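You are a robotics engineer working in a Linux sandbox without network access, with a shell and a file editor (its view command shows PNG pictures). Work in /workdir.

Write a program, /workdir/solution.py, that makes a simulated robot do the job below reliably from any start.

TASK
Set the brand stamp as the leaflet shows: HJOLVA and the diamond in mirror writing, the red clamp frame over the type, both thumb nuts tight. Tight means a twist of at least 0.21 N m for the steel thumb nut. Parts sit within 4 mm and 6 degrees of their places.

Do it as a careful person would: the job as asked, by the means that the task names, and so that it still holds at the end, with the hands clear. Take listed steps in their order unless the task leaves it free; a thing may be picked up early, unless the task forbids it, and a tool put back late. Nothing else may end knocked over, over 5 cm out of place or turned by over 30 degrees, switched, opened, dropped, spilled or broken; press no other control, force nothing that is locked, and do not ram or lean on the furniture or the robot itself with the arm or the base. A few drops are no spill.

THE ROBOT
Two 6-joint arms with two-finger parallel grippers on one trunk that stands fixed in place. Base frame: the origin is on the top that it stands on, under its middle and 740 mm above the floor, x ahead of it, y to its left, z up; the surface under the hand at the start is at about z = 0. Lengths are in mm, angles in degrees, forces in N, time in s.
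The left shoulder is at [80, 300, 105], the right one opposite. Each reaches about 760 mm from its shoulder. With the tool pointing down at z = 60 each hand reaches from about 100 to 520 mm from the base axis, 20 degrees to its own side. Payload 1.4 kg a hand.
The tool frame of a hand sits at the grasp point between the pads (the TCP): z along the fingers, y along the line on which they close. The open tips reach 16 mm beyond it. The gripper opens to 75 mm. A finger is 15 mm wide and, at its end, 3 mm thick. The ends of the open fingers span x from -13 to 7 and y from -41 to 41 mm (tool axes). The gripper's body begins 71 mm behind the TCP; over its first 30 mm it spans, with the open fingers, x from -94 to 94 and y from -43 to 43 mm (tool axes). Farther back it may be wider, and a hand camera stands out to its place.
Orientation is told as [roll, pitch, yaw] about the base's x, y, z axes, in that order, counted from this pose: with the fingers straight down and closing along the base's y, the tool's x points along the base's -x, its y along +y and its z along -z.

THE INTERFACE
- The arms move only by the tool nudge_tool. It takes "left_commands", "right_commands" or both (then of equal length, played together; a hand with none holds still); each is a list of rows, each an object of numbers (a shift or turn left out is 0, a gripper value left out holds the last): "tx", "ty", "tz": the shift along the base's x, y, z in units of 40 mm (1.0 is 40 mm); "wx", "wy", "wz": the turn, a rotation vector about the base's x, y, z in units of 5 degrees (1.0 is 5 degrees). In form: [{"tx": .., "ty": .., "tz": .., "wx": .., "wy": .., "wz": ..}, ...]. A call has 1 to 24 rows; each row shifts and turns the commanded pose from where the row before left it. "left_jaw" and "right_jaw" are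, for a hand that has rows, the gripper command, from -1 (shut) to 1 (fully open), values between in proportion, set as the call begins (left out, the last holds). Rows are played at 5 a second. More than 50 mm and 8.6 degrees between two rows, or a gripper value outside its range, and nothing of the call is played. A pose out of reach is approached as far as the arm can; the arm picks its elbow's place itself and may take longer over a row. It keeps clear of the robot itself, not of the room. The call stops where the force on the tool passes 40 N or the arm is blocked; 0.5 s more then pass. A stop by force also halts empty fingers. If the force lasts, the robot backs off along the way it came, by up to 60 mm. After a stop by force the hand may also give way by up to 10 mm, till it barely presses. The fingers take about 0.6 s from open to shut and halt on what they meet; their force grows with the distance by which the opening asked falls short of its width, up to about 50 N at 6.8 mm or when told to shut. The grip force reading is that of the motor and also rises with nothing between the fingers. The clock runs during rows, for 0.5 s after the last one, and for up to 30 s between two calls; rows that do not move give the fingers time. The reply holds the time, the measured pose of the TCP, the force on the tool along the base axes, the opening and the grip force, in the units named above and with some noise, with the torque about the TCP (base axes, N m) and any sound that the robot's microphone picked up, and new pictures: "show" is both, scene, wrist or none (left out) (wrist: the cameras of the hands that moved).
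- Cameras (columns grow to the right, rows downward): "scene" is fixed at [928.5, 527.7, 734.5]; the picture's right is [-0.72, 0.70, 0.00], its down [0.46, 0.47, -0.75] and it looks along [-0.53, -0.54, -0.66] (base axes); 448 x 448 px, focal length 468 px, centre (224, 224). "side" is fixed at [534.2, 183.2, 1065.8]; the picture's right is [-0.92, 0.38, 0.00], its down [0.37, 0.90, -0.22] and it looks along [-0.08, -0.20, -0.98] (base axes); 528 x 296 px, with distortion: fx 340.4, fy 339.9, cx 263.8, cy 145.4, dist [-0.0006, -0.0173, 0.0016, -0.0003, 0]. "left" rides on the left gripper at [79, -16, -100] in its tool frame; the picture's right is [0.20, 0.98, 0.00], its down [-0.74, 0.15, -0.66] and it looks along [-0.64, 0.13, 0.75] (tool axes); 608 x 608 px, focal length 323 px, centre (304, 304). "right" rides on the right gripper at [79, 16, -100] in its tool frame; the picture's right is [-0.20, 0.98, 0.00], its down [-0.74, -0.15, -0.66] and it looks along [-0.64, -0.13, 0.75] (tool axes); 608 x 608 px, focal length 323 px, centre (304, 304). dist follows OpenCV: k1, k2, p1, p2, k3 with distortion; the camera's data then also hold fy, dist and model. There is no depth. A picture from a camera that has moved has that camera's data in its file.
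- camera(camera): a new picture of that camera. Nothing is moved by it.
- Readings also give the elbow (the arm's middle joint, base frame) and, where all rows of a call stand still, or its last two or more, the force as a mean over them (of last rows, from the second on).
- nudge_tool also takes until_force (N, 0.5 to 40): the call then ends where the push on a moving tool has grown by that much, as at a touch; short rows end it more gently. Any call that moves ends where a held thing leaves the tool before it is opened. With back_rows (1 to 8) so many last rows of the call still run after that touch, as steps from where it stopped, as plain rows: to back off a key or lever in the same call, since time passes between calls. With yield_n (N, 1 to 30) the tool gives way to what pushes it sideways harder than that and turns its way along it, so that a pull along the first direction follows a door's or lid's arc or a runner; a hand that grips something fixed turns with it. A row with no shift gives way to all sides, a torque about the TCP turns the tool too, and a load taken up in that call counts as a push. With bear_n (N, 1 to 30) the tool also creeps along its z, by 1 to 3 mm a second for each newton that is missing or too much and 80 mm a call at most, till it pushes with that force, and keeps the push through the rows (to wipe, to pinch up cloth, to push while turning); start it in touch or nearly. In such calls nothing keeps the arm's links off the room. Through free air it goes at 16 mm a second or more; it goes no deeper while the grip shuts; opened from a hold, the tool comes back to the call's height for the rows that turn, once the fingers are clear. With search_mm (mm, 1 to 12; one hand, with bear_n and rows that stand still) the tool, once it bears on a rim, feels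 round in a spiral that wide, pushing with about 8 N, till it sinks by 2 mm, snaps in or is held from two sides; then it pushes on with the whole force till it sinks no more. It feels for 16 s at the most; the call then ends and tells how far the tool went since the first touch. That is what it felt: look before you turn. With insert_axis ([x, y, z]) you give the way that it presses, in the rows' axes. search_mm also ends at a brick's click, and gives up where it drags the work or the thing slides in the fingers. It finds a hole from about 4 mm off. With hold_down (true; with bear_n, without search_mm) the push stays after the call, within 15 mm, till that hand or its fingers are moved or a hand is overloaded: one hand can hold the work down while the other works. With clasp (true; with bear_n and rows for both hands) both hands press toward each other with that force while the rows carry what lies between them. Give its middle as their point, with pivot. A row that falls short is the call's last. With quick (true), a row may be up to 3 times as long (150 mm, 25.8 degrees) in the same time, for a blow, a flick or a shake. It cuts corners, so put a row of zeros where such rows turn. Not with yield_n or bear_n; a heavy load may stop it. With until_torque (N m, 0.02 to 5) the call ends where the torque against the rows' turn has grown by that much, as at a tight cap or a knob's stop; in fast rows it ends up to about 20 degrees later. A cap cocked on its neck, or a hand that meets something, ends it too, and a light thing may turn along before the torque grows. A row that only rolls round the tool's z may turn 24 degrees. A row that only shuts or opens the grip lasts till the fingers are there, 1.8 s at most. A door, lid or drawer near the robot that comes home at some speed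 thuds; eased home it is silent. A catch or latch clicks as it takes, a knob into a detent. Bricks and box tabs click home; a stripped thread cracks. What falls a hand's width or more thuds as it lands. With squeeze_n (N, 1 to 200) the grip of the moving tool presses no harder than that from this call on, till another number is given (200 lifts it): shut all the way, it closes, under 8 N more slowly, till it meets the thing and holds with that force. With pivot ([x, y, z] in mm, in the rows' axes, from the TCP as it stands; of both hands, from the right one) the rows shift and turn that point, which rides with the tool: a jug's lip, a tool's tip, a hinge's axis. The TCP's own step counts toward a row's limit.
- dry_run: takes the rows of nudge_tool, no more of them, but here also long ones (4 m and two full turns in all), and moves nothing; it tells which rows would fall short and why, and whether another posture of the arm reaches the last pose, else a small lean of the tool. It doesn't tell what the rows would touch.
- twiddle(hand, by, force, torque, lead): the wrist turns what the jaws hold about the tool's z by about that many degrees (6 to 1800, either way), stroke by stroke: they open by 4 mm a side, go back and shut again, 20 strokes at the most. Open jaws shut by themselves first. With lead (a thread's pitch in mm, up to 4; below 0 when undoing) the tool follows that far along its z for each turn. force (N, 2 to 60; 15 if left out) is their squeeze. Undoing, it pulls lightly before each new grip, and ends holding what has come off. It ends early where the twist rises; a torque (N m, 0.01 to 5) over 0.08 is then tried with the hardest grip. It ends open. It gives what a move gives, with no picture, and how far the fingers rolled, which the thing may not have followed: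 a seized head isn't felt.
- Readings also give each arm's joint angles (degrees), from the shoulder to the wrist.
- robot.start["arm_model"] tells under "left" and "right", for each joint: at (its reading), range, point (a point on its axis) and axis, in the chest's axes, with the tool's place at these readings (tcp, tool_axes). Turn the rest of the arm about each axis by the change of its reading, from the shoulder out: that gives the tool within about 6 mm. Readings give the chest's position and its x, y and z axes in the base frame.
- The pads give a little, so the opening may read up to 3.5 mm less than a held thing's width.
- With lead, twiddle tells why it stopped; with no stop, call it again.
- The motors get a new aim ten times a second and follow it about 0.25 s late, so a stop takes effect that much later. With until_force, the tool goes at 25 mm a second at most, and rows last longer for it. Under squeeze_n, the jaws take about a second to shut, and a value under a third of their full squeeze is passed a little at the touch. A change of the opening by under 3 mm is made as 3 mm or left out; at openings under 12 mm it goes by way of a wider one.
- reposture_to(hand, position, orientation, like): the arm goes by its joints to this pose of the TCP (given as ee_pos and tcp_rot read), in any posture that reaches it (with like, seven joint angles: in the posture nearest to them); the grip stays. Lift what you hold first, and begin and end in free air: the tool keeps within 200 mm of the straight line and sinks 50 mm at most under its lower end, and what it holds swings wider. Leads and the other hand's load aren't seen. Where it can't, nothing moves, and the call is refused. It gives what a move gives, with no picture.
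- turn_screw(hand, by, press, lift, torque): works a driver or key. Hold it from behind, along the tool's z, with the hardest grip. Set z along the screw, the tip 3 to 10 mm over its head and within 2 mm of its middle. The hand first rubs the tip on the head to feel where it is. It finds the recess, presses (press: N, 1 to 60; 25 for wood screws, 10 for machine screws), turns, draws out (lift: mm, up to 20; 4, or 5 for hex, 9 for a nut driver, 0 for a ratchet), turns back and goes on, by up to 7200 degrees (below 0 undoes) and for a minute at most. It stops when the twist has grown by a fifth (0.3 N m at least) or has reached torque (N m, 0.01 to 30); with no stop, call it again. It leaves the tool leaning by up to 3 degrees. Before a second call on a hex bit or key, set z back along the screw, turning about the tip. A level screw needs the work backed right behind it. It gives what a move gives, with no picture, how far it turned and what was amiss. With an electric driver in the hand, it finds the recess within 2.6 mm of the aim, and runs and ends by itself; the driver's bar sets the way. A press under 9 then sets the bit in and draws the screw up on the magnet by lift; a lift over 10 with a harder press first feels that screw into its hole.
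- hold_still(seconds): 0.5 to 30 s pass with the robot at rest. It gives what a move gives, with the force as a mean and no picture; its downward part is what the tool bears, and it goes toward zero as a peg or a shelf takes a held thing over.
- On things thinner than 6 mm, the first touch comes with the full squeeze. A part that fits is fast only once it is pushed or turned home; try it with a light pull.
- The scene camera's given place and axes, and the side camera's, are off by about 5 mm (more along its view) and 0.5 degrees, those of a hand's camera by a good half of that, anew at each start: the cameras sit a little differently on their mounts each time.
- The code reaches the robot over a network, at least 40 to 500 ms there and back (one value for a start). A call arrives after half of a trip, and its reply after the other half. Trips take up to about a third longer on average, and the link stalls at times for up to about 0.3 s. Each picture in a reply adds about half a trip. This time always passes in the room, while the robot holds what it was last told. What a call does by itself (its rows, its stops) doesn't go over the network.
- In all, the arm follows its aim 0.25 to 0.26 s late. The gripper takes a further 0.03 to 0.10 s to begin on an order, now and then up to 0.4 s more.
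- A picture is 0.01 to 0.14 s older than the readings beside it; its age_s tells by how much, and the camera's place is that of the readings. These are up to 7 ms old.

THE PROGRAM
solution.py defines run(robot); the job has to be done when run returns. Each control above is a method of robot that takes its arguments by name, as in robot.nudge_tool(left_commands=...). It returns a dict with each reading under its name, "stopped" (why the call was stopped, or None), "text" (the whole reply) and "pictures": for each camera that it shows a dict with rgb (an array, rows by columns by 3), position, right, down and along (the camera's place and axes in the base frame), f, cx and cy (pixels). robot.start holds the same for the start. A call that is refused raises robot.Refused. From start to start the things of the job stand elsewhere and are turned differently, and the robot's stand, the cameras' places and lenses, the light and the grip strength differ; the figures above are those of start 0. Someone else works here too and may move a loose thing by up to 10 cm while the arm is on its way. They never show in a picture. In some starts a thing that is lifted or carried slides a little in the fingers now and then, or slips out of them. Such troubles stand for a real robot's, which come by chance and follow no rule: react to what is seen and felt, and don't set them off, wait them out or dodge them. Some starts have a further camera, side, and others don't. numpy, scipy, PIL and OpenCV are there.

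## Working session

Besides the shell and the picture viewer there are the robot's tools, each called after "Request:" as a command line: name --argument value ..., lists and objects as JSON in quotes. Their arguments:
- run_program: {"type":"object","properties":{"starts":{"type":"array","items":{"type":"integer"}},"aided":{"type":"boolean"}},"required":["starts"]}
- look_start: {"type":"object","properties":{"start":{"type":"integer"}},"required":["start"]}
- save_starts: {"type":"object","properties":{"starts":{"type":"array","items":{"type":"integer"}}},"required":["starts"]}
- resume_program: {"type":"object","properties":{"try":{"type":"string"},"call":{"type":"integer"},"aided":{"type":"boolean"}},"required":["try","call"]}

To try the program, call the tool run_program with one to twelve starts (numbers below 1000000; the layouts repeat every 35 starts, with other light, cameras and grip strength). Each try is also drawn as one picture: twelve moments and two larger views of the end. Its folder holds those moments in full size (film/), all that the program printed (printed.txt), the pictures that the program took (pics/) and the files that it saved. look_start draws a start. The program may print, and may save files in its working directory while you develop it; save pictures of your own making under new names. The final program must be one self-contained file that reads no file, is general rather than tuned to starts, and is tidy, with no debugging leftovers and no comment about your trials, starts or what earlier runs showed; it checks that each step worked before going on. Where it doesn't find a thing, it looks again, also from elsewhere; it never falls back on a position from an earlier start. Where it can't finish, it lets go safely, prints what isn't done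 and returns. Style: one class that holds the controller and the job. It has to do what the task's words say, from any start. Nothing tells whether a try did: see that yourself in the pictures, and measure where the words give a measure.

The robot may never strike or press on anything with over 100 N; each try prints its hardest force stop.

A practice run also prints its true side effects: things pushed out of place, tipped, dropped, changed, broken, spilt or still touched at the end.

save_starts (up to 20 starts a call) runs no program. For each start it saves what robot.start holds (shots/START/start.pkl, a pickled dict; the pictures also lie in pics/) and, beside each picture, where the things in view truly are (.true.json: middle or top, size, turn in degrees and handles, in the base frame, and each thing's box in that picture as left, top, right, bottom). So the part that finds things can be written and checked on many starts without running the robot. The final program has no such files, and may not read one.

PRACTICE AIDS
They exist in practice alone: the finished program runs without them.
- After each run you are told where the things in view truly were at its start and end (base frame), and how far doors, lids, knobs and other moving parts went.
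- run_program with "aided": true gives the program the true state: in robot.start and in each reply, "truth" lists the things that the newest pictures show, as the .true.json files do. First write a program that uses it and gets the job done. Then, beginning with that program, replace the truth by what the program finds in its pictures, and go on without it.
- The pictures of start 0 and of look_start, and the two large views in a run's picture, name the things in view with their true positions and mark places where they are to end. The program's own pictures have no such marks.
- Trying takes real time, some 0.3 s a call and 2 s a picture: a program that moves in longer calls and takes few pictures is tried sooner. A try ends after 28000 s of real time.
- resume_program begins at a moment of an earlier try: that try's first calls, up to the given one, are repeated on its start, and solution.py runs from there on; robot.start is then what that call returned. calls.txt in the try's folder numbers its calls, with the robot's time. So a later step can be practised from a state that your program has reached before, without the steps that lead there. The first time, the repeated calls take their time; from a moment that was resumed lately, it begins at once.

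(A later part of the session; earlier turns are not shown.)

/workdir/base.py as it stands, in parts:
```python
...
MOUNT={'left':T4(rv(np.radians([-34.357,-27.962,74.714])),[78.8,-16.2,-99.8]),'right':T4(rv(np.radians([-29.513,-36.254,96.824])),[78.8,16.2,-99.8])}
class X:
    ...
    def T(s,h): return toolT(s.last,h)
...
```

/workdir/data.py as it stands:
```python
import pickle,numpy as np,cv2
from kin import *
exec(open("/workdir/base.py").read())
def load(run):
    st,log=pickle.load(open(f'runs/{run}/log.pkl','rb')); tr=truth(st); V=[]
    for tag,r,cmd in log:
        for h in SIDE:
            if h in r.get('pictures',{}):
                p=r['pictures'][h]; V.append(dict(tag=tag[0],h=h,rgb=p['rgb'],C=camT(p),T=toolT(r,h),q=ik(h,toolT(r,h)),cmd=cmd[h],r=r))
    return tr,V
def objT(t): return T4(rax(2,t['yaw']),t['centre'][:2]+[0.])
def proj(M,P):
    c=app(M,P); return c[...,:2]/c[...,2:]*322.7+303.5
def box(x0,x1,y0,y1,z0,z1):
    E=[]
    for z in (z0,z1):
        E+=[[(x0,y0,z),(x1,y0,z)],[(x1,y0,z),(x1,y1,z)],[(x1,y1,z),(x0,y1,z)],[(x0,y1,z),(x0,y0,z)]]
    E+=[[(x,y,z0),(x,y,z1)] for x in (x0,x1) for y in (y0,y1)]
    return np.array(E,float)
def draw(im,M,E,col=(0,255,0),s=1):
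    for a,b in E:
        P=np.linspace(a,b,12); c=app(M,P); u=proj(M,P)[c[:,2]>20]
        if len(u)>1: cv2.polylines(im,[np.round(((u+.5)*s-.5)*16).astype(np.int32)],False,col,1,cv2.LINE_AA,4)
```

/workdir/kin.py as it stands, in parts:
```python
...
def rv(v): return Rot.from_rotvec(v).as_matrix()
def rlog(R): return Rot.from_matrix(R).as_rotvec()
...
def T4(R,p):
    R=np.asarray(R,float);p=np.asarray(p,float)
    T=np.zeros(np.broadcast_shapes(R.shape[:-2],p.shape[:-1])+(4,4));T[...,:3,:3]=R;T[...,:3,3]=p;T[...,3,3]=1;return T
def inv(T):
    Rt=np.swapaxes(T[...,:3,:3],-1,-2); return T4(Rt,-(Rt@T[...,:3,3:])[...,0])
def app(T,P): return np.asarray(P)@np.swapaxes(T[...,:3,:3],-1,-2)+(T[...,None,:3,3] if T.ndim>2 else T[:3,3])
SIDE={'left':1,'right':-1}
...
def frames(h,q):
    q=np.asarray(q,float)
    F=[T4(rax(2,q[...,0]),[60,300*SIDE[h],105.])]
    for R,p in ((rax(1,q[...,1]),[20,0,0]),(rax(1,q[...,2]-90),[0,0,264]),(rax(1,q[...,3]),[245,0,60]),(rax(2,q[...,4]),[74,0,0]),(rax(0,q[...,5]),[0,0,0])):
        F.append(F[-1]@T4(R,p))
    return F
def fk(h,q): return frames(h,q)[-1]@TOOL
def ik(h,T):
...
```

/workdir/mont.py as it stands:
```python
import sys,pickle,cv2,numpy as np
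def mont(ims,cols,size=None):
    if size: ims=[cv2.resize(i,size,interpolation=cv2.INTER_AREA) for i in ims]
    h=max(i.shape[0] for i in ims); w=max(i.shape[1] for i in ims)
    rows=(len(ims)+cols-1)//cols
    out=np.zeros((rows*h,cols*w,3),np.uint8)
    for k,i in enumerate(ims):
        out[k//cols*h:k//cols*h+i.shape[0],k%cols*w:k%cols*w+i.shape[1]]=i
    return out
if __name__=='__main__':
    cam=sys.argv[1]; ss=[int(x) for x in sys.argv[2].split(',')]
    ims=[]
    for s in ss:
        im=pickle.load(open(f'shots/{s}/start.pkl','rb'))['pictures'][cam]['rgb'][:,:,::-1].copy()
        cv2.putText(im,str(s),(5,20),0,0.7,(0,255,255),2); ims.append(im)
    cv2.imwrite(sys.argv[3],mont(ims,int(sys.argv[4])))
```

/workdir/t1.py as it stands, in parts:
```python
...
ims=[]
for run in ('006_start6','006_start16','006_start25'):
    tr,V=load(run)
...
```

View /workdir/v/a.png

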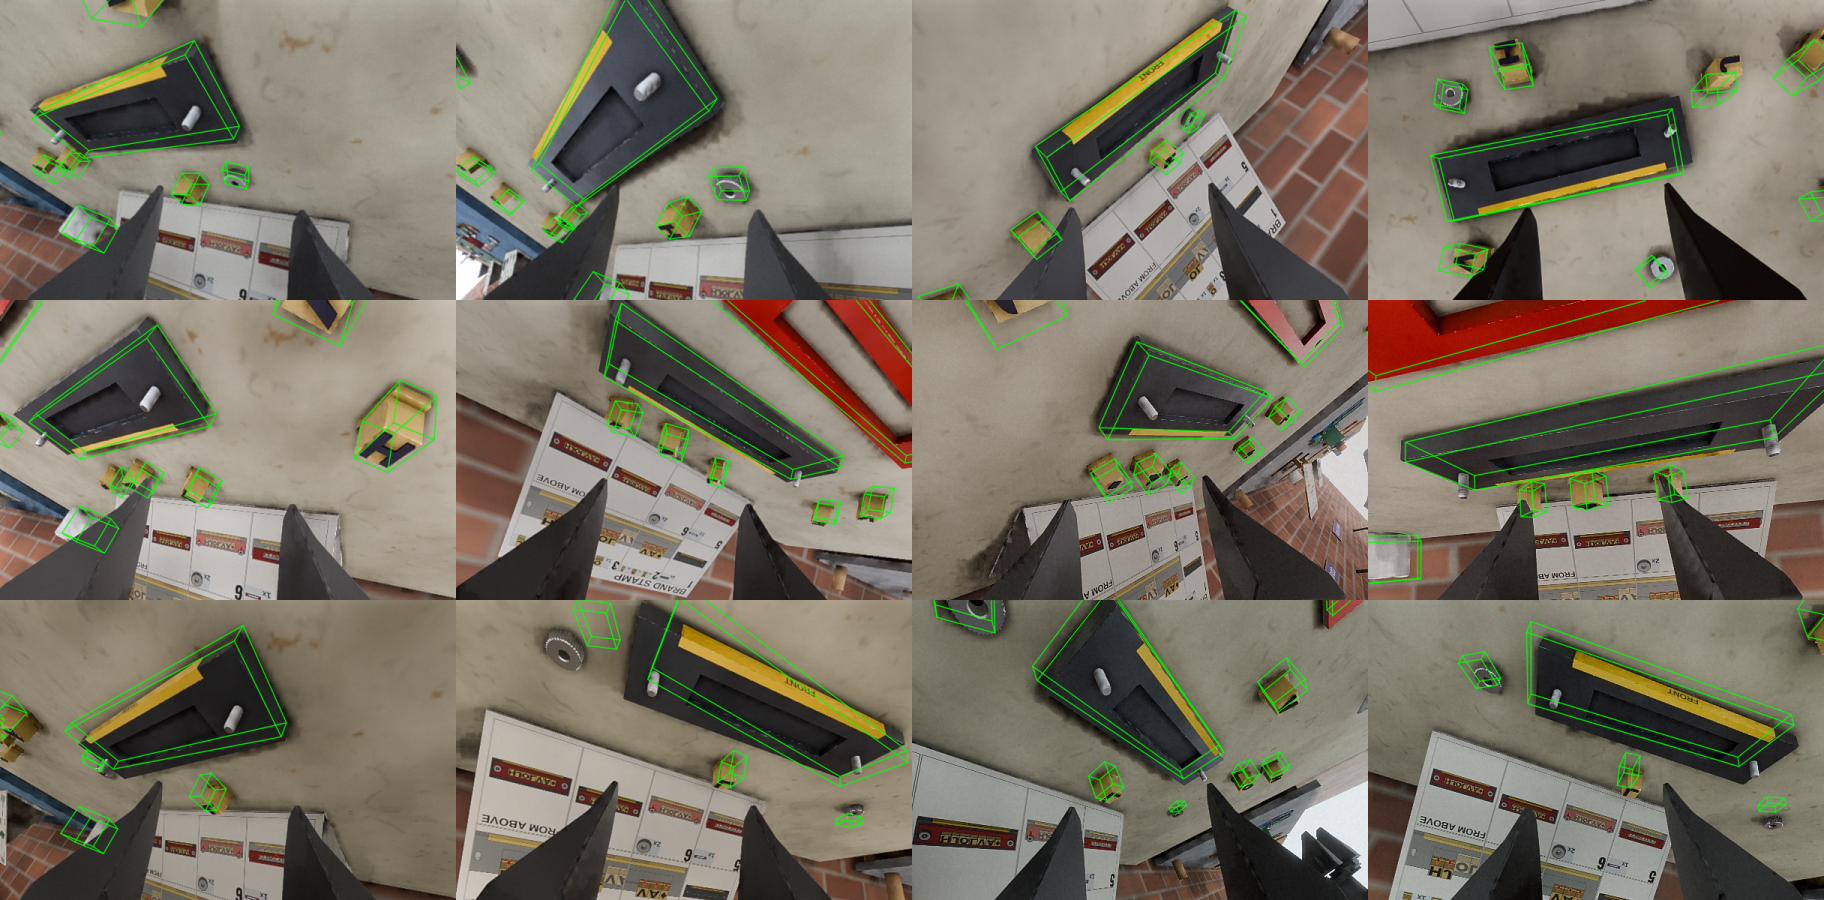

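```bash
cd /workdir; cat > fit.py <<'E'
import numpy as np,cv2
from kin import *
F=322.7;CX=303.5
TABLE,DARK,YELLOW,BRASS,RED,STEEL,INK,HAND=range(8)
COL=np.array([[150,143,125],[45,47,52],[205,165,40],[185,150,70],[150,15,12],[150,150,155],[25,22,42],[50,50,55]],float)
def proj(c): return c[...,:2]/c[...,2:]*F+CX
class Shape:
    def __init__(s,boxes=(),cyls=(),glyph=None):
        s.box=np.array(boxes,float).reshape(-1,7); s.cyl=np.array(cyls,float).reshape(-1,6); s.glyph=glyph
    def samples(s,eye,step,counts=None):
        """points, tangents; step = angular step"""
        P=[];D=[];used=[]
        def cnt(length,mid):
            n=counts[len(used)] if counts else int(np.clip(length/(step*np.linalg.norm(mid-eye)),1,70)); used.append(n); return (np.arange(n)+.5)/n
        def line(a,b):
            a=np.array(a,float);b=np.array(b,float); t=cnt(np.linalg.norm(b-a),(a+b)/2)
            P.append(a+t[:,None]*(b-a)); D.append(np.tile((b-a)/np.linalg.norm(b-a),(len(t),1)))
        for x0,x1,y0,y1,z0,z1,m in s.box:
            for z in (z0,z1):
                for y in (y0,y1): line((x0,y,z),(x1,y,z))
                for x in (x0,x1): line((x,y0,z),(x,y1,z))
            for x in (x0,x1):
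                for y in (y0,y1): line((x,y,z0),(x,y,z1))
        for x,y,r,z0,z1,m in s.cyl:
            for z in (z0,z1):
                a=2*np.pi*cnt(2*np.pi*r*1.5,np.array([x,y,z]))
                P.append(np.c_[x+r*np.cos(a),y+r*np.sin(a),z+0*a]); D.append(np.c_[-np.sin(a),np.cos(a),0*a])
            a0=np.arctan2(eye[1]-y,eye[0]-x); b=np.arccos(min(1,r/np.hypot(eye[1]-y,eye[0]-x)))
            for a in (a0-b,a0+b): line((x+r*np.cos(a),y+r*np.sin(a),z0),(x+r*np.cos(a),y+r*np.sin(a),z1))
        return np.vstack(P),np.vstack(D),used
    def cast(s,eye,rays):
        """nearest hit: distance (in ray units), material, face id"""
        best=np.full(len(rays),np.inf);mat=np.zeros(len(rays),int);face=np.zeros(len(rays),int)
        rays=np.where(np.abs(rays)<1e-9,1e-9,rays)
        for b in s.box:
            t0=(b[0:6:2]-eye)/rays;t1=(b[1:6:2]-eye)/rays
            lo=np.minimum(t0,t1);t=lo.max(1); ok=(t<np.maximum(t0,t1).min(1))&(t>0)&(t<best)
            best[ok]=t[ok];mat[ok]=b[6];face[ok]=lo[ok].argmax(1)
        for x,y,r,z0,z1,m in s.cyl:
            o=eye[:2]-[x,y];A=(rays[:,:2]**2).sum(1);B=rays[:,:2]@o;d=B*B-A*(o@o-r*r);sq=np.sqrt(np.maximum(d,0))
            ta,tb=(z0-eye[2])/rays[:,2],(z1-eye[2])/rays[:,2]
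            side=(-B-sq)/A;cap=np.minimum(ta,tb);t=np.maximum(side,cap)
            ok=(d>0)&(t<np.minimum((-B+sq)/A,np.maximum(ta,tb)))&(t>0)&(t<best)
            best[ok]=t[ok];mat[ok]=m;face[ok]=np.where(cap>side,2,3)[ok]
        return best,mat,face
def cast(scene,uv):
    rays=np.c_[(uv-CX)/F,np.ones(len(uv))]
    best=np.full(len(uv),1e5);mat=np.zeros(len(uv),int);face=np.full(len(uv),-1)
    for sh,M in scene:
        Mi=inv(M);t,m,f=sh.cast(Mi[:3,3],rays@Mi[:3,:3].T);ok=t<best
        best[ok]=t[ok];mat[ok]=m[ok];face[ok]=f[ok]
    return best,mat,face
def edges(sh,M,others=(),free=None,step=5,gap=2.5):
    eye=inv(M)[:3,3];P,D,counts=sh.samples(eye,step/F);idx=np.arange(len(P))
    c=app(M,P);u=proj(c);t=proj(app(M,P+.1*D))-u
    ok=(c[:,2]>25)&(u>3).all(1)&(u<604).all(1)&(np.linalg.norm(t,axis=1)>.02*F/np.abs(c[:,2]))
    if free is not None: ok[ok]=free[u[ok,1].astype(int),u[ok,0].astype(int)]
    P,c,u,t,idx=P[ok],c[ok],u[ok],t[ok],idx[ok]
    n=np.c_[-t[:,1],t[:,0]]/np.linalg.norm(t,axis=1)[:,None]
    z,m,f=(a.reshape(4,-1) for a in cast([(sh,M),*others],np.vstack([u+k*n for k in (-gap,-.1,.1,gap)])))
    ok=(np.abs(np.minimum(z[1],z[2])-c[:,2])<1.)&(m[0]==m[1])&(m[2]==m[3])
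    crease=m[1]==m[2]
    ok&=~crease|((f[0]==f[1])&(f[2]==f[3])&((f[1]!=f[2])|(np.abs(z[1]-z[2])>3)))
    return dict(P=P[ok],n=n[ok],a=m[1][ok],b=m[2][ok],idx=idx[ok],counts=counts,eye=eye)
def profiles(img,u,n,R):
    s=np.arange(-R-1,R+1.01,.5);t=np.c_[n[:,1],-n[:,0]];acc=0
    for k in (-1.5,0,1.5):
        g=(u[:,None]+k*t[:,None]+s[None,:,None]*n[:,None]).astype(np.float32)
        acc=acc+cv2.remap(img,g[...,0],g[...,1],cv2.INTER_LINEAR,borderMode=cv2.BORDER_REPLICATE)
    return s[2:-2],(acc[:,4:]-acc[:,:-4])/3
def score(img,E,u,R):
    s,g=profiles(img,u,E['n'],R)
    d=COL[E['b']]-COL[E['a']];L=np.linalg.norm(d,axis=1)
    sg=np.maximum((g*d[:,None]).sum(-1)/np.maximum(L,1)[:,None],0)
    un=np.linalg.norm(g,axis=-1)
    return s,np.where((L<45)[:,None],un,sg)
def peaks(s,S,prior,sig):
    pk=np.zeros_like(S,bool);pk[:,1:-1]=(S[:,1:-1]>=S[:,:-2])&(S[:,1:-1]>S[:,2:])
    j=np.clip((pk*S*np.exp(-.5*((s-prior[:,None])/sig)**2)).argmax(1),1,len(s)-2);i=np.arange(len(S))
    a,b,c=S[i,j-1],S[i,j],S[i,j+1]
    return s[j]+.5*np.clip(.5*(a-c)/np.minimum(a-2*b+c,-1e-6),-1,1),b*pk[i,j]
def jac(M,P,n):
    """d(n.u)/d(twist in the object frame: shift mm, turn rad)"""
    c=app(M,P);g=np.c_[n,-(n*c[:,:2]).sum(1)/c[:,2]]*(F/c[:,2:])@M[:3,:3]
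    return np.c_[g,np.cross(P,g)]
def twist(x): return T4(rv(x[3:]),x[:3])
def untwist(T): return np.r_[T[:3,3],rlog(T[:3,:3])]
def refine(img,sh,M,info,others=(),free=None,reach=(8,4,2.5),edges=edges):
    M0=M
    for R in reach:
        E=edges(sh,M,others,free,gap=2.5)
        if len(E['P'])<8: return None
        u0=proj(app(M,E['P']));s,S=score(img,E,u0,R+1)
        for k in (1,.7,.5,.35):
            cur=((proj(app(M,E['P']))-u0)*E['n']).sum(1)
            o,a=peaks(s,S,cur,R*k);r=o-cur
            w=a*a/(a*a+20**2)/(1+(r/(.35*R*k+.15))**2)*np.where(E['a']==E['b'],.3,1)
            Jm=jac(M,E['P'],E['n']);H=(Jm.T*w)@Jm
            M=M@twist(np.linalg.solve(H+info,Jm.T@(w*r)-info@untwist(inv(M0)@M)))
    E.update(M=M,H=H,w=w,r=r,amp=a,u=u0+o[:,None]*E['n'])
    return E
def handmask(h):
    m=np.ones((608,608),np.uint8)
    poly=np.array([[215,228],[238,240],[225,330],[195,485],[300,490],[315,455],[362,455],[368,330],[388,262],[412,262],[465,330],[540,400],[600,500],[600,608],[40,608],[0,430],[0,395],[120,315]])
    if h=='right': poly=np.c_[607-poly[:,0],poly[:,1]]
    cv2.fillPoly(m,[poly],0);return m>0
def show(rgb,Es,sc=2):
    im=cv2.resize(rgb[:,:,::-1],None,fx=sc,fy=sc,interpolation=cv2.INTER_CUBIC)
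    for E in Es:
        for u,w in zip(proj(app(E['M'],E['P'])),E['w']):
            cv2.circle(im,tuple(np.round(((u+.5)*sc-.5)*16).astype(int)),14,(0,255,0) if w>.2 else (255,0,255),-1,cv2.LINE_AA,4)
    return im
def chase(g):
    H,pl,pw,pd,yl,yi,sx,sr,W=g
    return Shape([(-142,142,pw,W,0,H,DARK),(-142,142,yi,-pw,0,H,DARK),(-142,-pl,-pw,pw,0,H,DARK),(pl,142,-pw,pw,0,H,DARK),(-pl,pl,-pw,pw,0,H-pd,DARK),
      (-yl,yl,-W,yi,0,H,YELLOW),(-142,-yl,-W,yi,0,H,DARK),(yl,142,-W,yi,0,H,DARK)],[(k*sx,0,sr,H,39,STEEL) for k in (-1,1)])
E
cat > t2.py <<'E'
from data import *
from fit import *
from mont import mont
from scipy.optimize import least_squares
np.set_printoptions(precision=3,suppress=True,linewidth=150)
def coarse(img,sh,M,free):
    E=edges(sh,M,(),free,step=8);k=E['a']!=E['b'];E={n:E[n][k] for n in 'Pnab'}
    sm=cv2.GaussianBlur(img,(0,0),3);gx,gy=cv2.Sobel(sm,-1,1,0)/8,cv2.Sobel(sm,-1,0,1)/8
    d=COL[E['b']]-COL[E['a']];d/=np.linalg.norm(d,axis=1)[:,None]
    W=np.radians(np.stack(np.meshgrid(*[np.arange(-6,6.1,.75)]*3),-1).reshape(-1,3))
    u=proj(app(M,E['P'])@rv(W).transpose(0,2,1)).astype(np.float32)
    g=[(cv2.remap(a,u[...,0],u[...,1],cv2.INTER_LINEAR)*d).sum(-1) for a in (gx,gy)]
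    sc=np.tanh((g[0]*E['n'][:,0]+g[1]*E['n'][:,1])/10).mean(1)
    return T4(rv(W[sc.argmax()]),[0,0,0])@M
g=np.array([16,87,17.5,6,110,-30,120,4,38.])
VV=[]
for run in ('006_start6','006_start16','006_start25'):
    tr,V=load(run)
    for v in V:
        if v['tag']=='chase':
            v['img']=cv2.GaussianBlur(v['rgb'].astype(np.float32),(0,0),.6);v['free']=handmask(v['h']);v['run']=run
            v['M']=coarse(v['img'],chase(g),inv(v['C'])@objT(tr['chase']),v['free']);VV.append(v)
info=np.diag([1e-3]*3+[10]*3)
for it in range(4):
    for v in VV:
        v['E']=refine(v['img'],chase(g),v['M'],info,(),v['free'],(14,8,5,3) if it<2 else (4,2.5));v['M']=v['E']['M']
    Hs=np.zeros((9,9));b=np.zeros(9)
    for v in VV:
        E=v['E']
        def res(g): return ((E['u']-proj(app(v['M'],chase(g).samples(E['eye'],0,E['counts'])[0][E['idx']])))*E['n']).sum(1)
        r=res(g);Jg=np.array([(r-res(g+d))/.01 for d in np.eye(9)*.01]).T;Jp=jac(v['M'],E['P'],E['n']);w=E['w']
        Jg=Jg-Jp@np.linalg.solve((Jp.T*w)@Jp,(Jp.T*w)@Jg);Hs+=(Jg.T*w)@Jg;b+=Jg.T@(w*r)
    g=g+np.linalg.solve(Hs,b);print(g,np.mean([v['E']['w'].mean() for v in VV]))
print(np.round([v['E']['w'].mean() for v in VV],2))
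pickle.dump([{k:v[k] for k in ('run','h','q','cmd','C','T','M')}|{'H':v['E']['H'],'w':v['E']['w'].mean()} for v in VV],open('chasefits.pkl','wb'))
cv2.imwrite('v/a.png',mont([show(v['rgb'],[v['E']],1.5)[:480] for v in VV[3::12]],2))
E
time python3 t2.py
```

```text
[ 15.949  86.763  17.363   6.153 110.208 -30.156 120.085   3.934  37.923] 0.3791441687935111
[ 15.795  86.542  17.271   6.346 110.354 -30.246 120.146   3.884  37.888] 0.3882598771583808
[ 15.622  86.379  17.224   6.523 110.472 -30.296 120.199   3.862  37.881] 0.3841462527138701
[ 15.409  86.19   17.197   6.629 110.539 -30.336 120.233   3.847  37.899] 0.38768720684118474
[0.4  0.4  0.41 0.33 0.43 0.38 0.35 0.47 0.39 0.26 0.36 0.36 0.34 0.35 0.41 0.41 0.27 0.37 0.5  0.37 0.41 0.43 0.41 0.21 0.34 0.39 0.37 0.38 0.36
 0.39 0.39 0.38 0.36 0.54 0.36 0.48 0.36 0.35 0.36 0.41 0.26 0.42 0.34 0.37 0.36 0.52 0.36 0.59 0.42 0.39 0.31 0.44 0.44 0.34 0.45 0.43 0.36 0.47
 0.46 0.43 0.42 0.39 0.37 0.43 0.39 0.47 0.45 0.43 0.36 0.33 0.39 0.09]
real	0m18.900s
user	0m18.623s
sys	0m0.837s
```

View /workdir/v/a.png

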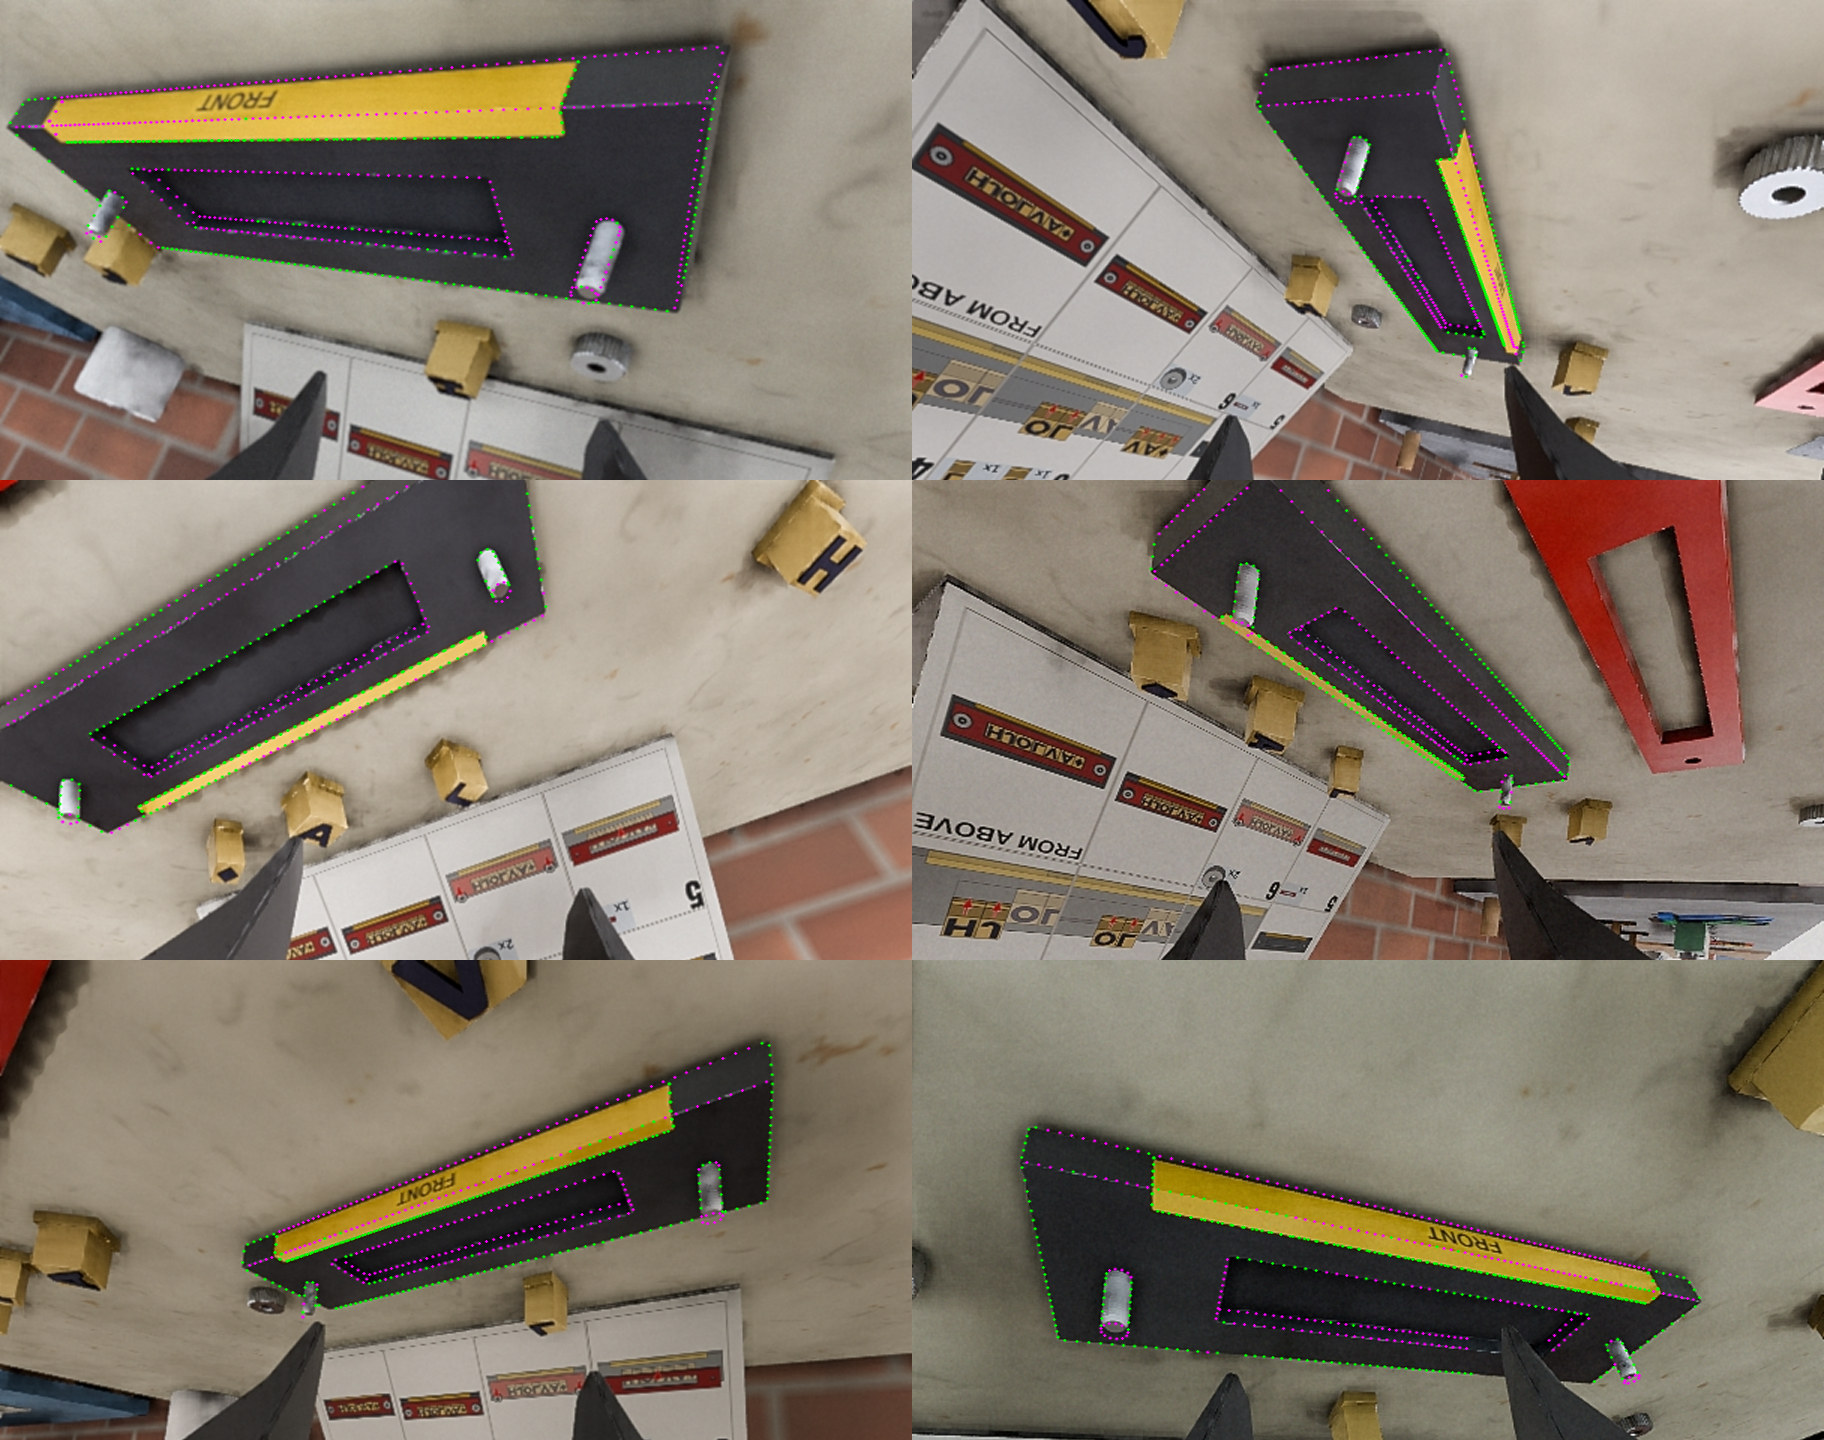

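```bash
cd /workdir; cat > t3.py <<'E'
exec(open('t2.py').read().split('g=np.array([16')[0])
def chase(g):
    H,pl,pw,pd,yl,yi,sx,sr,W,yo,yz0,yz1,st=g
    return Shape([(-142,142,pw,W,0,H,DARK),(-142,142,-W,-pw,0,H,DARK),(-142,-pl,-pw,pw,0,H,DARK),(pl,142,-pw,pw,0,H,DARK),(-pl,pl,-pw,pw,0,H-pd,DARK),
      (-yl,yl,-W-yo,yi,yz0,H+yz1,YELLOW)],[(k*sx,0,sr,H,st,STEEL) for k in (-1,1)])
g=np.array([14.5,86,17.3,7,110,-30,120,4,37.9,.2,1.5,.2,38.])
VV=[]
for run in ('006_start6','006_start16','006_start25'):
    tr,V=load(run)
    for v in V:
        if v['tag']=='chase':
            v['img']=cv2.GaussianBlur(v['rgb'].astype(np.float32),(0,0),.6);v['free']=handmask(v['h']);v['run']=run
            v['M']=coarse(v['img'],chase(g),inv(v['C'])@objT(tr['chase']),v['free']);VV.append(v)
info=np.diag([1e-3]*3+[10]*3);K=len(g)
for it in range(12):
    for v in VV:
        v['E']=refine(v['img'],chase(g),v['M'],info,(),v['free'],(14,8,5,3) if it<2 else (3.5,));v['M']=v['E']['M']
    Hs=np.eye(K)*.1;b=np.zeros(K)
    for v in VV:
        E=v['E']
        def res(g): return ((E['u']-proj(app(v['M'],chase(g).samples(E['eye'],0,E['counts'])[0][E['idx']])))*E['n']).sum(1)
        r=res(g);Jg=np.array([(r-res(g+d))/.01 for d in np.eye(K)*.01]).T;Jp=jac(v['M'],E['P'],E['n']);w=E['amp']**2/(E['amp']**2+400)/(1+(r/1.)**2)
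        Jg=Jg-Jp@np.linalg.solve((Jp.T*w)@Jp,(Jp.T*w)@Jg);Hs+=(Jg.T*w)@Jg;b+=Jg.T@(w*r)
    g=g+1.5*np.linalg.solve(Hs,b);g[9:12]=np.maximum(g[9:12],.02);print(g,np.mean([v['E']['w'].mean() for v in VV]))
pickle.dump([{k:v[k] for k in ('run','h','q','cmd','C','T','M')}|{'H':v['E']['H'],'w':v['E']['w'].mean()} for v in VV],open('chasefits.pkl','wb'))
# rectified mean of the top plane and of the front face
acc=[];acc2=[]
X,Y=np.meshgrid(np.arange(60,146,.1),np.arange(42,-42,-.1))
X2,Z2=np.meshgrid(np.arange(60,146,.1),np.arange(42,-4,-.1))
for v in VV[:-1]:
    eye=inv(v['M'])[:3,3]
    for k in (1,-1):
        u=proj(app(v['M'],np.stack([X*k,Y,X*0+g[0]],-1))).astype(np.float32)
        if u.min()>0 and u.max()<607 and np.linalg.norm(eye-[100*k,0,0])<230 and v['free'][u[...,1].astype(int),u[...,0].astype(int)].all():
            acc.append(cv2.remap(v['img'],u[...,0],u[...,1],cv2.INTER_CUBIC))
print(len(acc))
im=np.median(acc,0);im=(255*(np.clip(im,0,255)/255)**.5*1.3).clip(0,255).astype(np.uint8)[:,:,::-1].copy()
for x in range(60,146,5): cv2.line(im,((x-60)*10,0),((x-60)*10,12),(0,0,255)); cv2.putText(im,str(x),((x-60)*10,25),0,.4,(0,0,255))
for y in range(-40,41,5): cv2.line(im,(0,(42-y)*10),(12,(42-y)*10),(0,0,255)); cv2.putText(im,str(y),(14,(42-y)*10),0,.4,(0,0,255))
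cv2.imwrite('v/a.png',im)
E
time python3 t3.py
```

```text
[ 15.449  85.518  17.205   7.065 110.44  -30.544 120.088   3.855  37.862   0.46    2.59    0.395  38.335] 0.2913495331927192
[ 15.902  85.352  17.257   7.278 110.341 -30.638 120.096   3.813  37.769   0.624   2.94    0.51   38.262] 0.31623950170909776
[ 16.221  85.326  17.267   7.487 110.378 -30.654 120.1     3.791  37.655   0.72    3.155   0.41   38.115] 0.33365938103455656
[ 16.509  85.336  17.285   7.636 110.404 -30.658 120.105   3.782  37.563   0.836   3.369   0.335  38.124] 0.3377484258470878
[ 16.766  85.312  17.283   7.772 110.432 -30.647 120.108   3.781  37.483   0.916   3.559   0.274  38.143] 0.34072455704488736
[ 16.942  85.32   17.276   7.877 110.44  -30.635 120.11    3.778  37.428   0.977   3.714   0.259  38.155] 0.3419128971829676
[ 17.051  85.308  17.273   7.94  110.437 -30.625 120.105   3.785  37.406   0.992   3.829   0.252  38.13 ] 0.3423248257366084
[ 17.119  85.31   17.267   7.999 110.435 -30.614 120.099   3.793  37.393   0.999   3.896   0.248  38.05 ] 0.34280828578313316
[ 17.156  85.301  17.263   8.051 110.422 -30.616 120.082   3.805  37.388   1.006   3.941   0.252  37.995] 0.3431703547418195
[ 17.176  85.288  17.261   8.091 110.407 -30.619 120.066   3.819  37.387   1.008   3.972   0.261  37.914] 0.34369628764109367
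[ 17.191  85.268  17.264   8.112 110.385 -30.632 120.055   3.839  37.395   1.01    3.996   0.272  37.774] 0.34384571419458554
[ 17.214  85.252  17.258   8.125 110.368 -30.628 120.039   3.858  37.382   1.014   4.031   0.283  37.641] 0.34339257932617734
10
real	0m31.372s
user	0m30.470s
sys	0m1.468s
```

View /workdir/v/a.png

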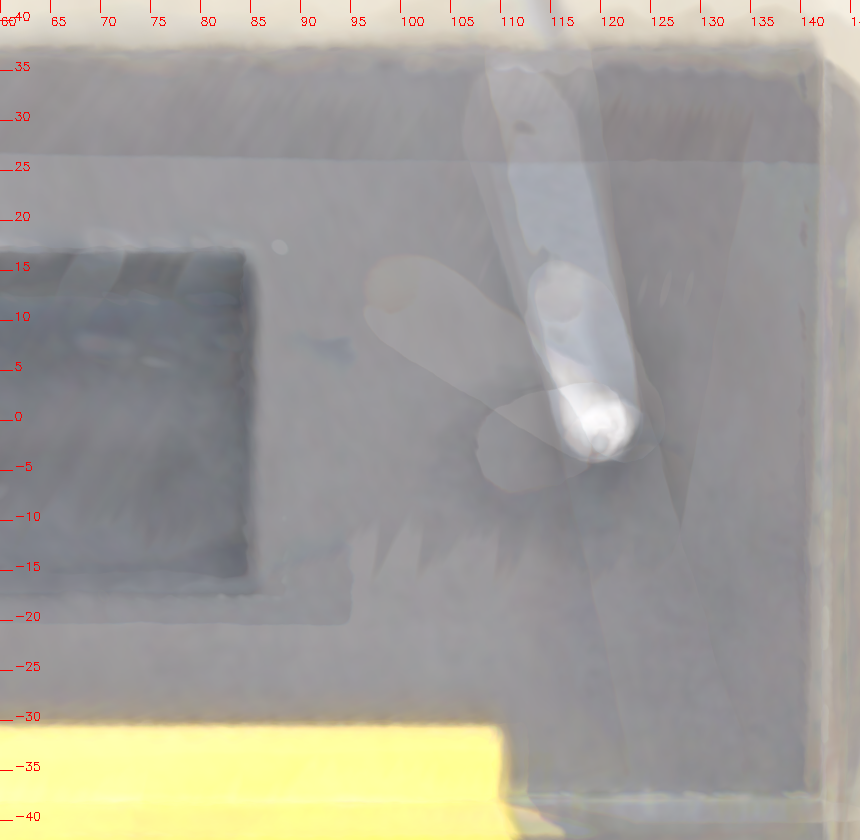

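```bash
cd /workdir; cat >> fit.py <<'E'
CHASE=Shape([(-142,142,17.3,37.5,0,18,DARK),(-142,142,-37.5,-17.3,0,18,DARK),(-142,-85.3,-17.3,17.3,0,18,DARK),(85.3,142,-17.3,17.3,0,18,DARK),(-85.3,85.3,-17.3,17.3,0,10,DARK),
      (-110.3,110.3,-38.5,-30.6,4.8,18.3,YELLOW)],[(k*120,0,3.9,18,38.6,STEEL) for k in (-1,1)])
E
cat > t4.py <<'E'
exec(open('t2.py').read().split('g=np.array([16')[0])
VV=[];info=np.diag([1e-3]*3+[10]*3)
for run in ('006_start6','006_start16','006_start25'):
    tr,V=load(run)
    for v in V:
        if v['tag']=='chase':
            img=cv2.GaussianBlur(v['rgb'].astype(np.float32),(0,0),.6);free=handmask(v['h']);v['run']=run
            M=coarse(img,CHASE,inv(v['C'])@objT(tr['chase']),free)
            E=refine(img,CHASE,M,info,(),free,(14,8,8,5,3,3));v['M']=E['M'];v['H']=E['H'];v['w']=E['w'].mean();v['O']=objT(tr['chase']);del v['rgb'],v['r']
            if v['w']>.2: VV.append(v)
pickle.dump(VV,open('chasefits.pkl','wb'))
E
python3 t4.py; cat > t5.py <<'E'
from data import *
from fit import *
from scipy.optimize import least_squares
np.set_printoptions(precision=2,suppress=True,linewidth=170)
VV=pickle.load(open('chasefits.pkl','rb'))
def grav(h,q):
    Fr=frames(h,q); m=[1.24,.85,.46,.35,.6]; c=[[0,0,132],[120,0,50],[55,0,25],[0,0,0],[70,0,-10]]
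    ax=[2,1,1,1,2,0];tau=np.zeros(6)
    for j in range(6):
        for k in range(max(j,1),6):
            p=app(Fr[k],np.array(c[k-1],float))-Fr[j][:3,3]
            tau[j]+=np.cross(p/1000,[0,0,-9.81*m[k-1]])@Fr[j][:3,ax[j]]
    return tau
for v in VV: v['g']=grav(v['h'],v['q'])
if __name__=='__main__':
  for run in ('006_start6','006_start16','006_start25'):
    for h in SIDE:
        V=[v for v in VV if v['run']==run and v['h']==h]
        print(run,h)
        if run=='006_start6':
          for v in V:
            Tt=v['O']@inv(v['M'])@inv(MOUNT[h]); print(v['q'].round(0),'dq',ik(h,Tt)-v['q'],'dp',(Tt-v['T'])[:3,3].round(1),'camdiff',(v['C']-v['T']@MOUNT[h])[:3,3].round(1))
        for name in ('off','off+g','off+g+dir'):
            def res(x):
                R=[]
                for v in V:
                    dq=x[:6].copy()
                    if 'g' in name: dq+=x[15:21]*v['g']
                    if 'dir' in name: dq+=x[21:27]*np.tanh((v['cmd']-v['q'])/.3)
                    Mp=inv(fk(h,v['q']+dq)@MOUNT[h]@twist(x[6:12]*[1,1,1,.0175,.0175,.0175]))@v['O']@twist(np.r_[x[12:14],0,0,0,x[14]*.0175])
                    e=untwist(inv(Mp)@v['M']);R.append(e*[1,1,1,57.3*3,57.3*3,57.3*3])
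                return np.r_[np.ravel(R),x/np.r_[[10]*6,3,3,3,.5,.5,.5,.5,.5,.5,[5]*12]*.5]
            s=least_squares(res,np.zeros(27));r=s.fun[:-27].reshape(-1,6)
            print('  ',name,'rms',np.sqrt((r**2).mean(0))/[1,1,1,3,3,3],'off',s.x[:6],'mount',s.x[6:12],'g',s.x[15:21] if 'g' in name else '','dir',s.x[21:] if 'dir' in name else '')
E
python3 t5.py
```

```text
006_start6 left
[  2.   5. 103.  56. -30.  33.] dq [-0.26  0.98  0.29 -0.68 -0.75 -3.01] dp [-0.2 -5.2 -4.8] camdiff [-1.5  0.4  0.1]
[-24.  -7. 103.  62. -17.  30.] dq [ 1.04 -0.73  4.01 -3.39 -1.9  -0.7 ] dp [ -1.6  -0.  -13.8] camdiff [-1.3  0.5 -0.1]
[-41. -28. 125.  41.   9.  -6.] dq [ 0.98  1.18  0.35 -0.18 -1.16 -1.53] dp [ 0.6 -0.3 -7.4] camdiff [-1.6  0.3  0.2]
[-17.  -9. 127.  22. -17.   4.] dq [ 0.23  1.95 -1.25  1.07 -0.64 -2.33] dp [ 0.5 -2.4 -4.5] camdiff [-1.5  0.4  0. ]
[-49.   7.  83.  74.  26. -11.] dq [ 1.09  0.7   0.68 -0.27 -1.31 -1.1 ] dp [ 1.   1.6 -8.3] camdiff [-1.6 -0.1  0.3]
[-25.  22.  70.  82.  -8. -44.] dq [ 0.85  1.37 -0.4   0.56 -0.69 -1.72] dp [ 2.9  1.4 -5.5] camdiff [-1.5  0.2 -0.2]
[ -8.  36.  66.  79. -28.  46.] dq [ 1.57 -1.44  3.41 -2.19 -3.45 -1.66] dp [-3.6  0.8 -1.1] camdiff [-1.5  0.3  0.2]
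[-56.  11.  80.  74.  15. 106.] dq [ 0.69 -0.76  2.93 -1.02 -0.55 -1.75] dp [ -1.6   8.5 -11.1] camdiff [-1.6  0.5 -0.2]
[-69. -22. 133.  38.  30. 108.] dq [ 13.02   6.07 -12.23  10.76 -15.5    5.  ] dp [29.3  7.   4.5] camdiff [-1.4  0.6  0.1]
[-70. -11. 131.  28.  37. -41.] dq [ 1.84  1.21  0.46 -0.92 -1.45 -0.5 ] dp [ 5.1  2.5 -8.8] camdiff [-1.5  0.3  0.2]
[-68.  32.  75.  63.  42. -70.] dq [ 1.51  1.53 -0.18 -0.14 -0.58 -1.24] dp [  8.9   4.  -11.1] camdiff [-1.2  0.1  0. ]
   off rms [1.16 1.55 2.96 2.94 0.71 0.48] off [ 1.58  1.15 -0.47  1.71 -1.76 -1.75] mount [-1.18 -7.7   0.32 -1.73 -0.19 -0.04] g  dir 
   off+g rms [1.48 2.05 2.93 2.69 0.64 0.45] off [ 1.5   2.21  3.31  2.29 -1.63 -1.97] mount [ -0.57 -12.38   3.16  -1.96  -0.24  -0.13] g [ 0.   -0.16 -1.06  1.92  2.53 30.48] dir 
   off+g+dir rms [1.69 1.65 3.12 2.59 0.68 0.46] off [ 1.39  2.57  3.96  2.46 -1.68 -2.  ] mount [  0.21 -13.42   3.92  -2.    -0.19  -0.15] g [ 0.   -0.2  -1.28  2.21  3.66 35.81] dir [-0.15 -0.01 -0.19 -0.12  0.24 -0.13]
006_start6 right
[ 26. -24. 138.  18.  22.  35.] dq [ 1.03 -1.93  0.33  0.47 -1.11  2.89] dp [-4.9  2.3  6.3] camdiff [-0.6 -0.5 -0. ]
[ 50. -30. 139.  13.  -1.  14.] dq [-0.21 -0.97  1.47 -2.05  1.17  1.48] dp [-2.3  2.3  0.9] camdiff [-0.5 -0.6 -0.3]
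[ 50.  -2. 102.  48.  -3. -17.] dq [ 0.39 -0.85  1.44 -1.86  0.33  2.71] dp [-3.5  4.2 -1.2] camdiff [-1.1 -1.  -0.6]
[ 34. -23. 132.  25.  12. -47.] dq [ 0.67 -1.18  1.76 -2.51 -0.18  2.32] dp [-2.5  3.7 -0.2] camdiff [-0.7 -0.7 -0.1]
[ 11.   2. 125.  11.  36. -54.] dq [ 0.45 -1.46  1.8  -2.39  0.25  2.58] dp [-3.9  4.1  3.3] camdiff [-0.6 -1.  -0.1]
[  22.    8.   97.   65.   36. -109.] dq [ 0.42 -1.68  2.29 -2.74  0.75  3.09] dp [-3.6  3.1  0.5] camdiff [-0.5 -0.6  0.1]
[  57.  -17.  138.    9.  -11. -109.] dq [-2.91 -1.86  4.21 -5.08  5.57  2.58] dp [ 0.6 -6.  -8.8] camdiff [-0.8 -0.6 -0.5]
[ 70.  -7. 113.  38. -43.  38.] dq [ 0.63 -0.47  0.97 -1.16  0.46  2.45] dp [-4.6  4.8 -2. ] camdiff [-0.7 -0.5 -0.3]
[ 67.  32.  68.  67. -42.  76.] dq [ 0.21 -0.97  2.2  -2.01  0.93  2.3 ] dp [-3.4  3.4 -3.7] camdiff [-0.6 -0.9 -0.1]
[46. 37. 35. 82.  1. 46.] dq [-0.29  0.38 -0.22 -0.66  1.23  2.15] dp [1.6 5.  0.3] camdiff [-0.4 -0.5 -0.3]
   off rms [0.96 1.43 1.68 0.66 0.77 0.44] off [-0.09 -0.17  1.07 -2.04  1.21  2.74] mount [ 2.97  0.24  0.31 -0.34 -0.57 -0.72] g  dir 
   off+g rms [1.04 1.24 1.73 0.58 0.69 0.41] off [-0.14 -1.3   2.44 -2.04  1.23  2.69] mount [ 2.88 -0.38  0.76 -0.34 -0.53 -0.68] g [-0.    0.06 -0.14  0.12  1.7   9.76] dir 
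   off+g+dir rms [0.91 1.22 1.62 0.56 0.68 0.39] off [-0.02 -1.62  1.53 -2.02  1.04  2.91] mount [ 2.92 -0.04  0.56 -0.27 -0.49 -0.64] g [-0.    0.14  0.04  0.02  1.12 10.53] dir [-0.12 -0.19 -0.02  0.11 -0.08  0.18]
006_start16 left
   off rms [2.51 1.6  2.58 2.11 0.9  0.45] off [ 0.06  1.19 -0.99  0.51  0.23 -1.88] mount [ 4.08  0.71  4.14 -0.21  0.09 -0.27] g  dir 
   off+g rms [2.44 1.89 2.79 1.93 0.84 0.55] off [ 0.15 -0.6  -4.26  1.39  0.22 -1.77] mount [ 4.2  -3.55  6.9  -0.42 -0.   -0.35] g [0.   0.19 0.54 0.95 3.25 3.76] dir 
   off+g+dir rms [2.27 1.43 2.68 1.77 0.86 0.66] off [ 0.18 -0.92 -9.16  2.93  0.09 -1.74] mount [ 4.12 -6.12  8.72 -0.61  0.05 -0.3 ] g [-0.    0.28  1.33 -0.47  2.93  2.48] dir [-0.28 -0.31 -0.28 -0.59 -0.37 -0.03]
006_start16 right
   off rms [1.27 0.9  0.89 0.39 0.3  0.35] off [-0.38  0.45  0.04 -0.09  1.08 -2.35] mount [ 1.83  3.34  1.86 -0.03  0.24  0.08] g  dir 
   off+g rms [1.23 0.97 0.82 0.35 0.25 0.36] off [-0.39 -0.29 -0.59 -0.07  1.04 -2.33] mount [ 1.74  3.12  1.99 -0.03  0.28  0.12] g [-0.    0.07  0.17  0.08  0.53 -0.61] dir 
   off+g+dir rms [0.75 0.8  0.62 0.33 0.19 0.27] off [-0.42 -0.37 -4.17  0.49  1.06 -2.5 ] mount [ 1.55  2.87  2.21 -0.05  0.3   0.15] g [ 0.    0.11  0.81 -0.43  0.95 -0.2 ] dir [-0.27 -0.1  -0.05 -0.13 -0.04 -0.07]
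006_start25 left
   off rms [7.62 2.71 3.49 1.57 0.72 0.35] off [ 1.34  3.82 -2.02  2.68 -1.76  5.04] mount [-5.94 -3.18 -5.26 -0.92 -0.27  0.29] g  dir 
   off+g rms [7.43 2.98 3.32 1.53 0.76 0.35] off [ 1.31  3.72 -6.46  3.74 -1.6   5.03] mount [-5.64 -5.17 -2.72 -0.86 -0.45  0.11] g [ 0.    0.    0.72 -0.26  2.3   1.27] dir 
   off+g+dir rms [6.62 2.8  2.84 1.29 0.83 0.49] off [  1.56   3.09 -18.28   5.34  -2.03   5.72] mount [-6.41 -8.07  1.29 -0.73 -0.39  0.22] g [-0.    0.08  2.88 -1.24  3.49  1.24] dir [-0.58  0.62 -0.12 -0.33 -0.16  0.54]
006_start25 right
   off rms [2.46 1.72 3.31 2.3  0.85 0.45] off [-1.    1.05 -0.53  2.22  1.2  -0.39] mount [ 2.16 -1.36  1.37 -0.21 -0.34 -0.47] g  dir 
   off+g rms [2.55 1.66 3.47 2.2  0.77 0.48] off [-0.97  1.31 -6.25  3.24  1.16 -0.41] mount [ 2.32  0.03 -0.33 -0.31 -0.31 -0.46] g [ 0.    0.03  1.09 -1.75 -1.17  7.05] dir 
   off+g+dir rms [2.82 1.9  3.29 1.98 0.76 0.57] off [-0.85  1.7  -5.87  3.84  0.98 -0.14] mount [ 2.44  0.89 -1.1  -0.42 -0.24 -0.4 ] g [-0.    0.02  1.   -3.02 -1.26  6.01] dir [-0.11  0.11  0.23 -0.36  0.04 -0.38]
```

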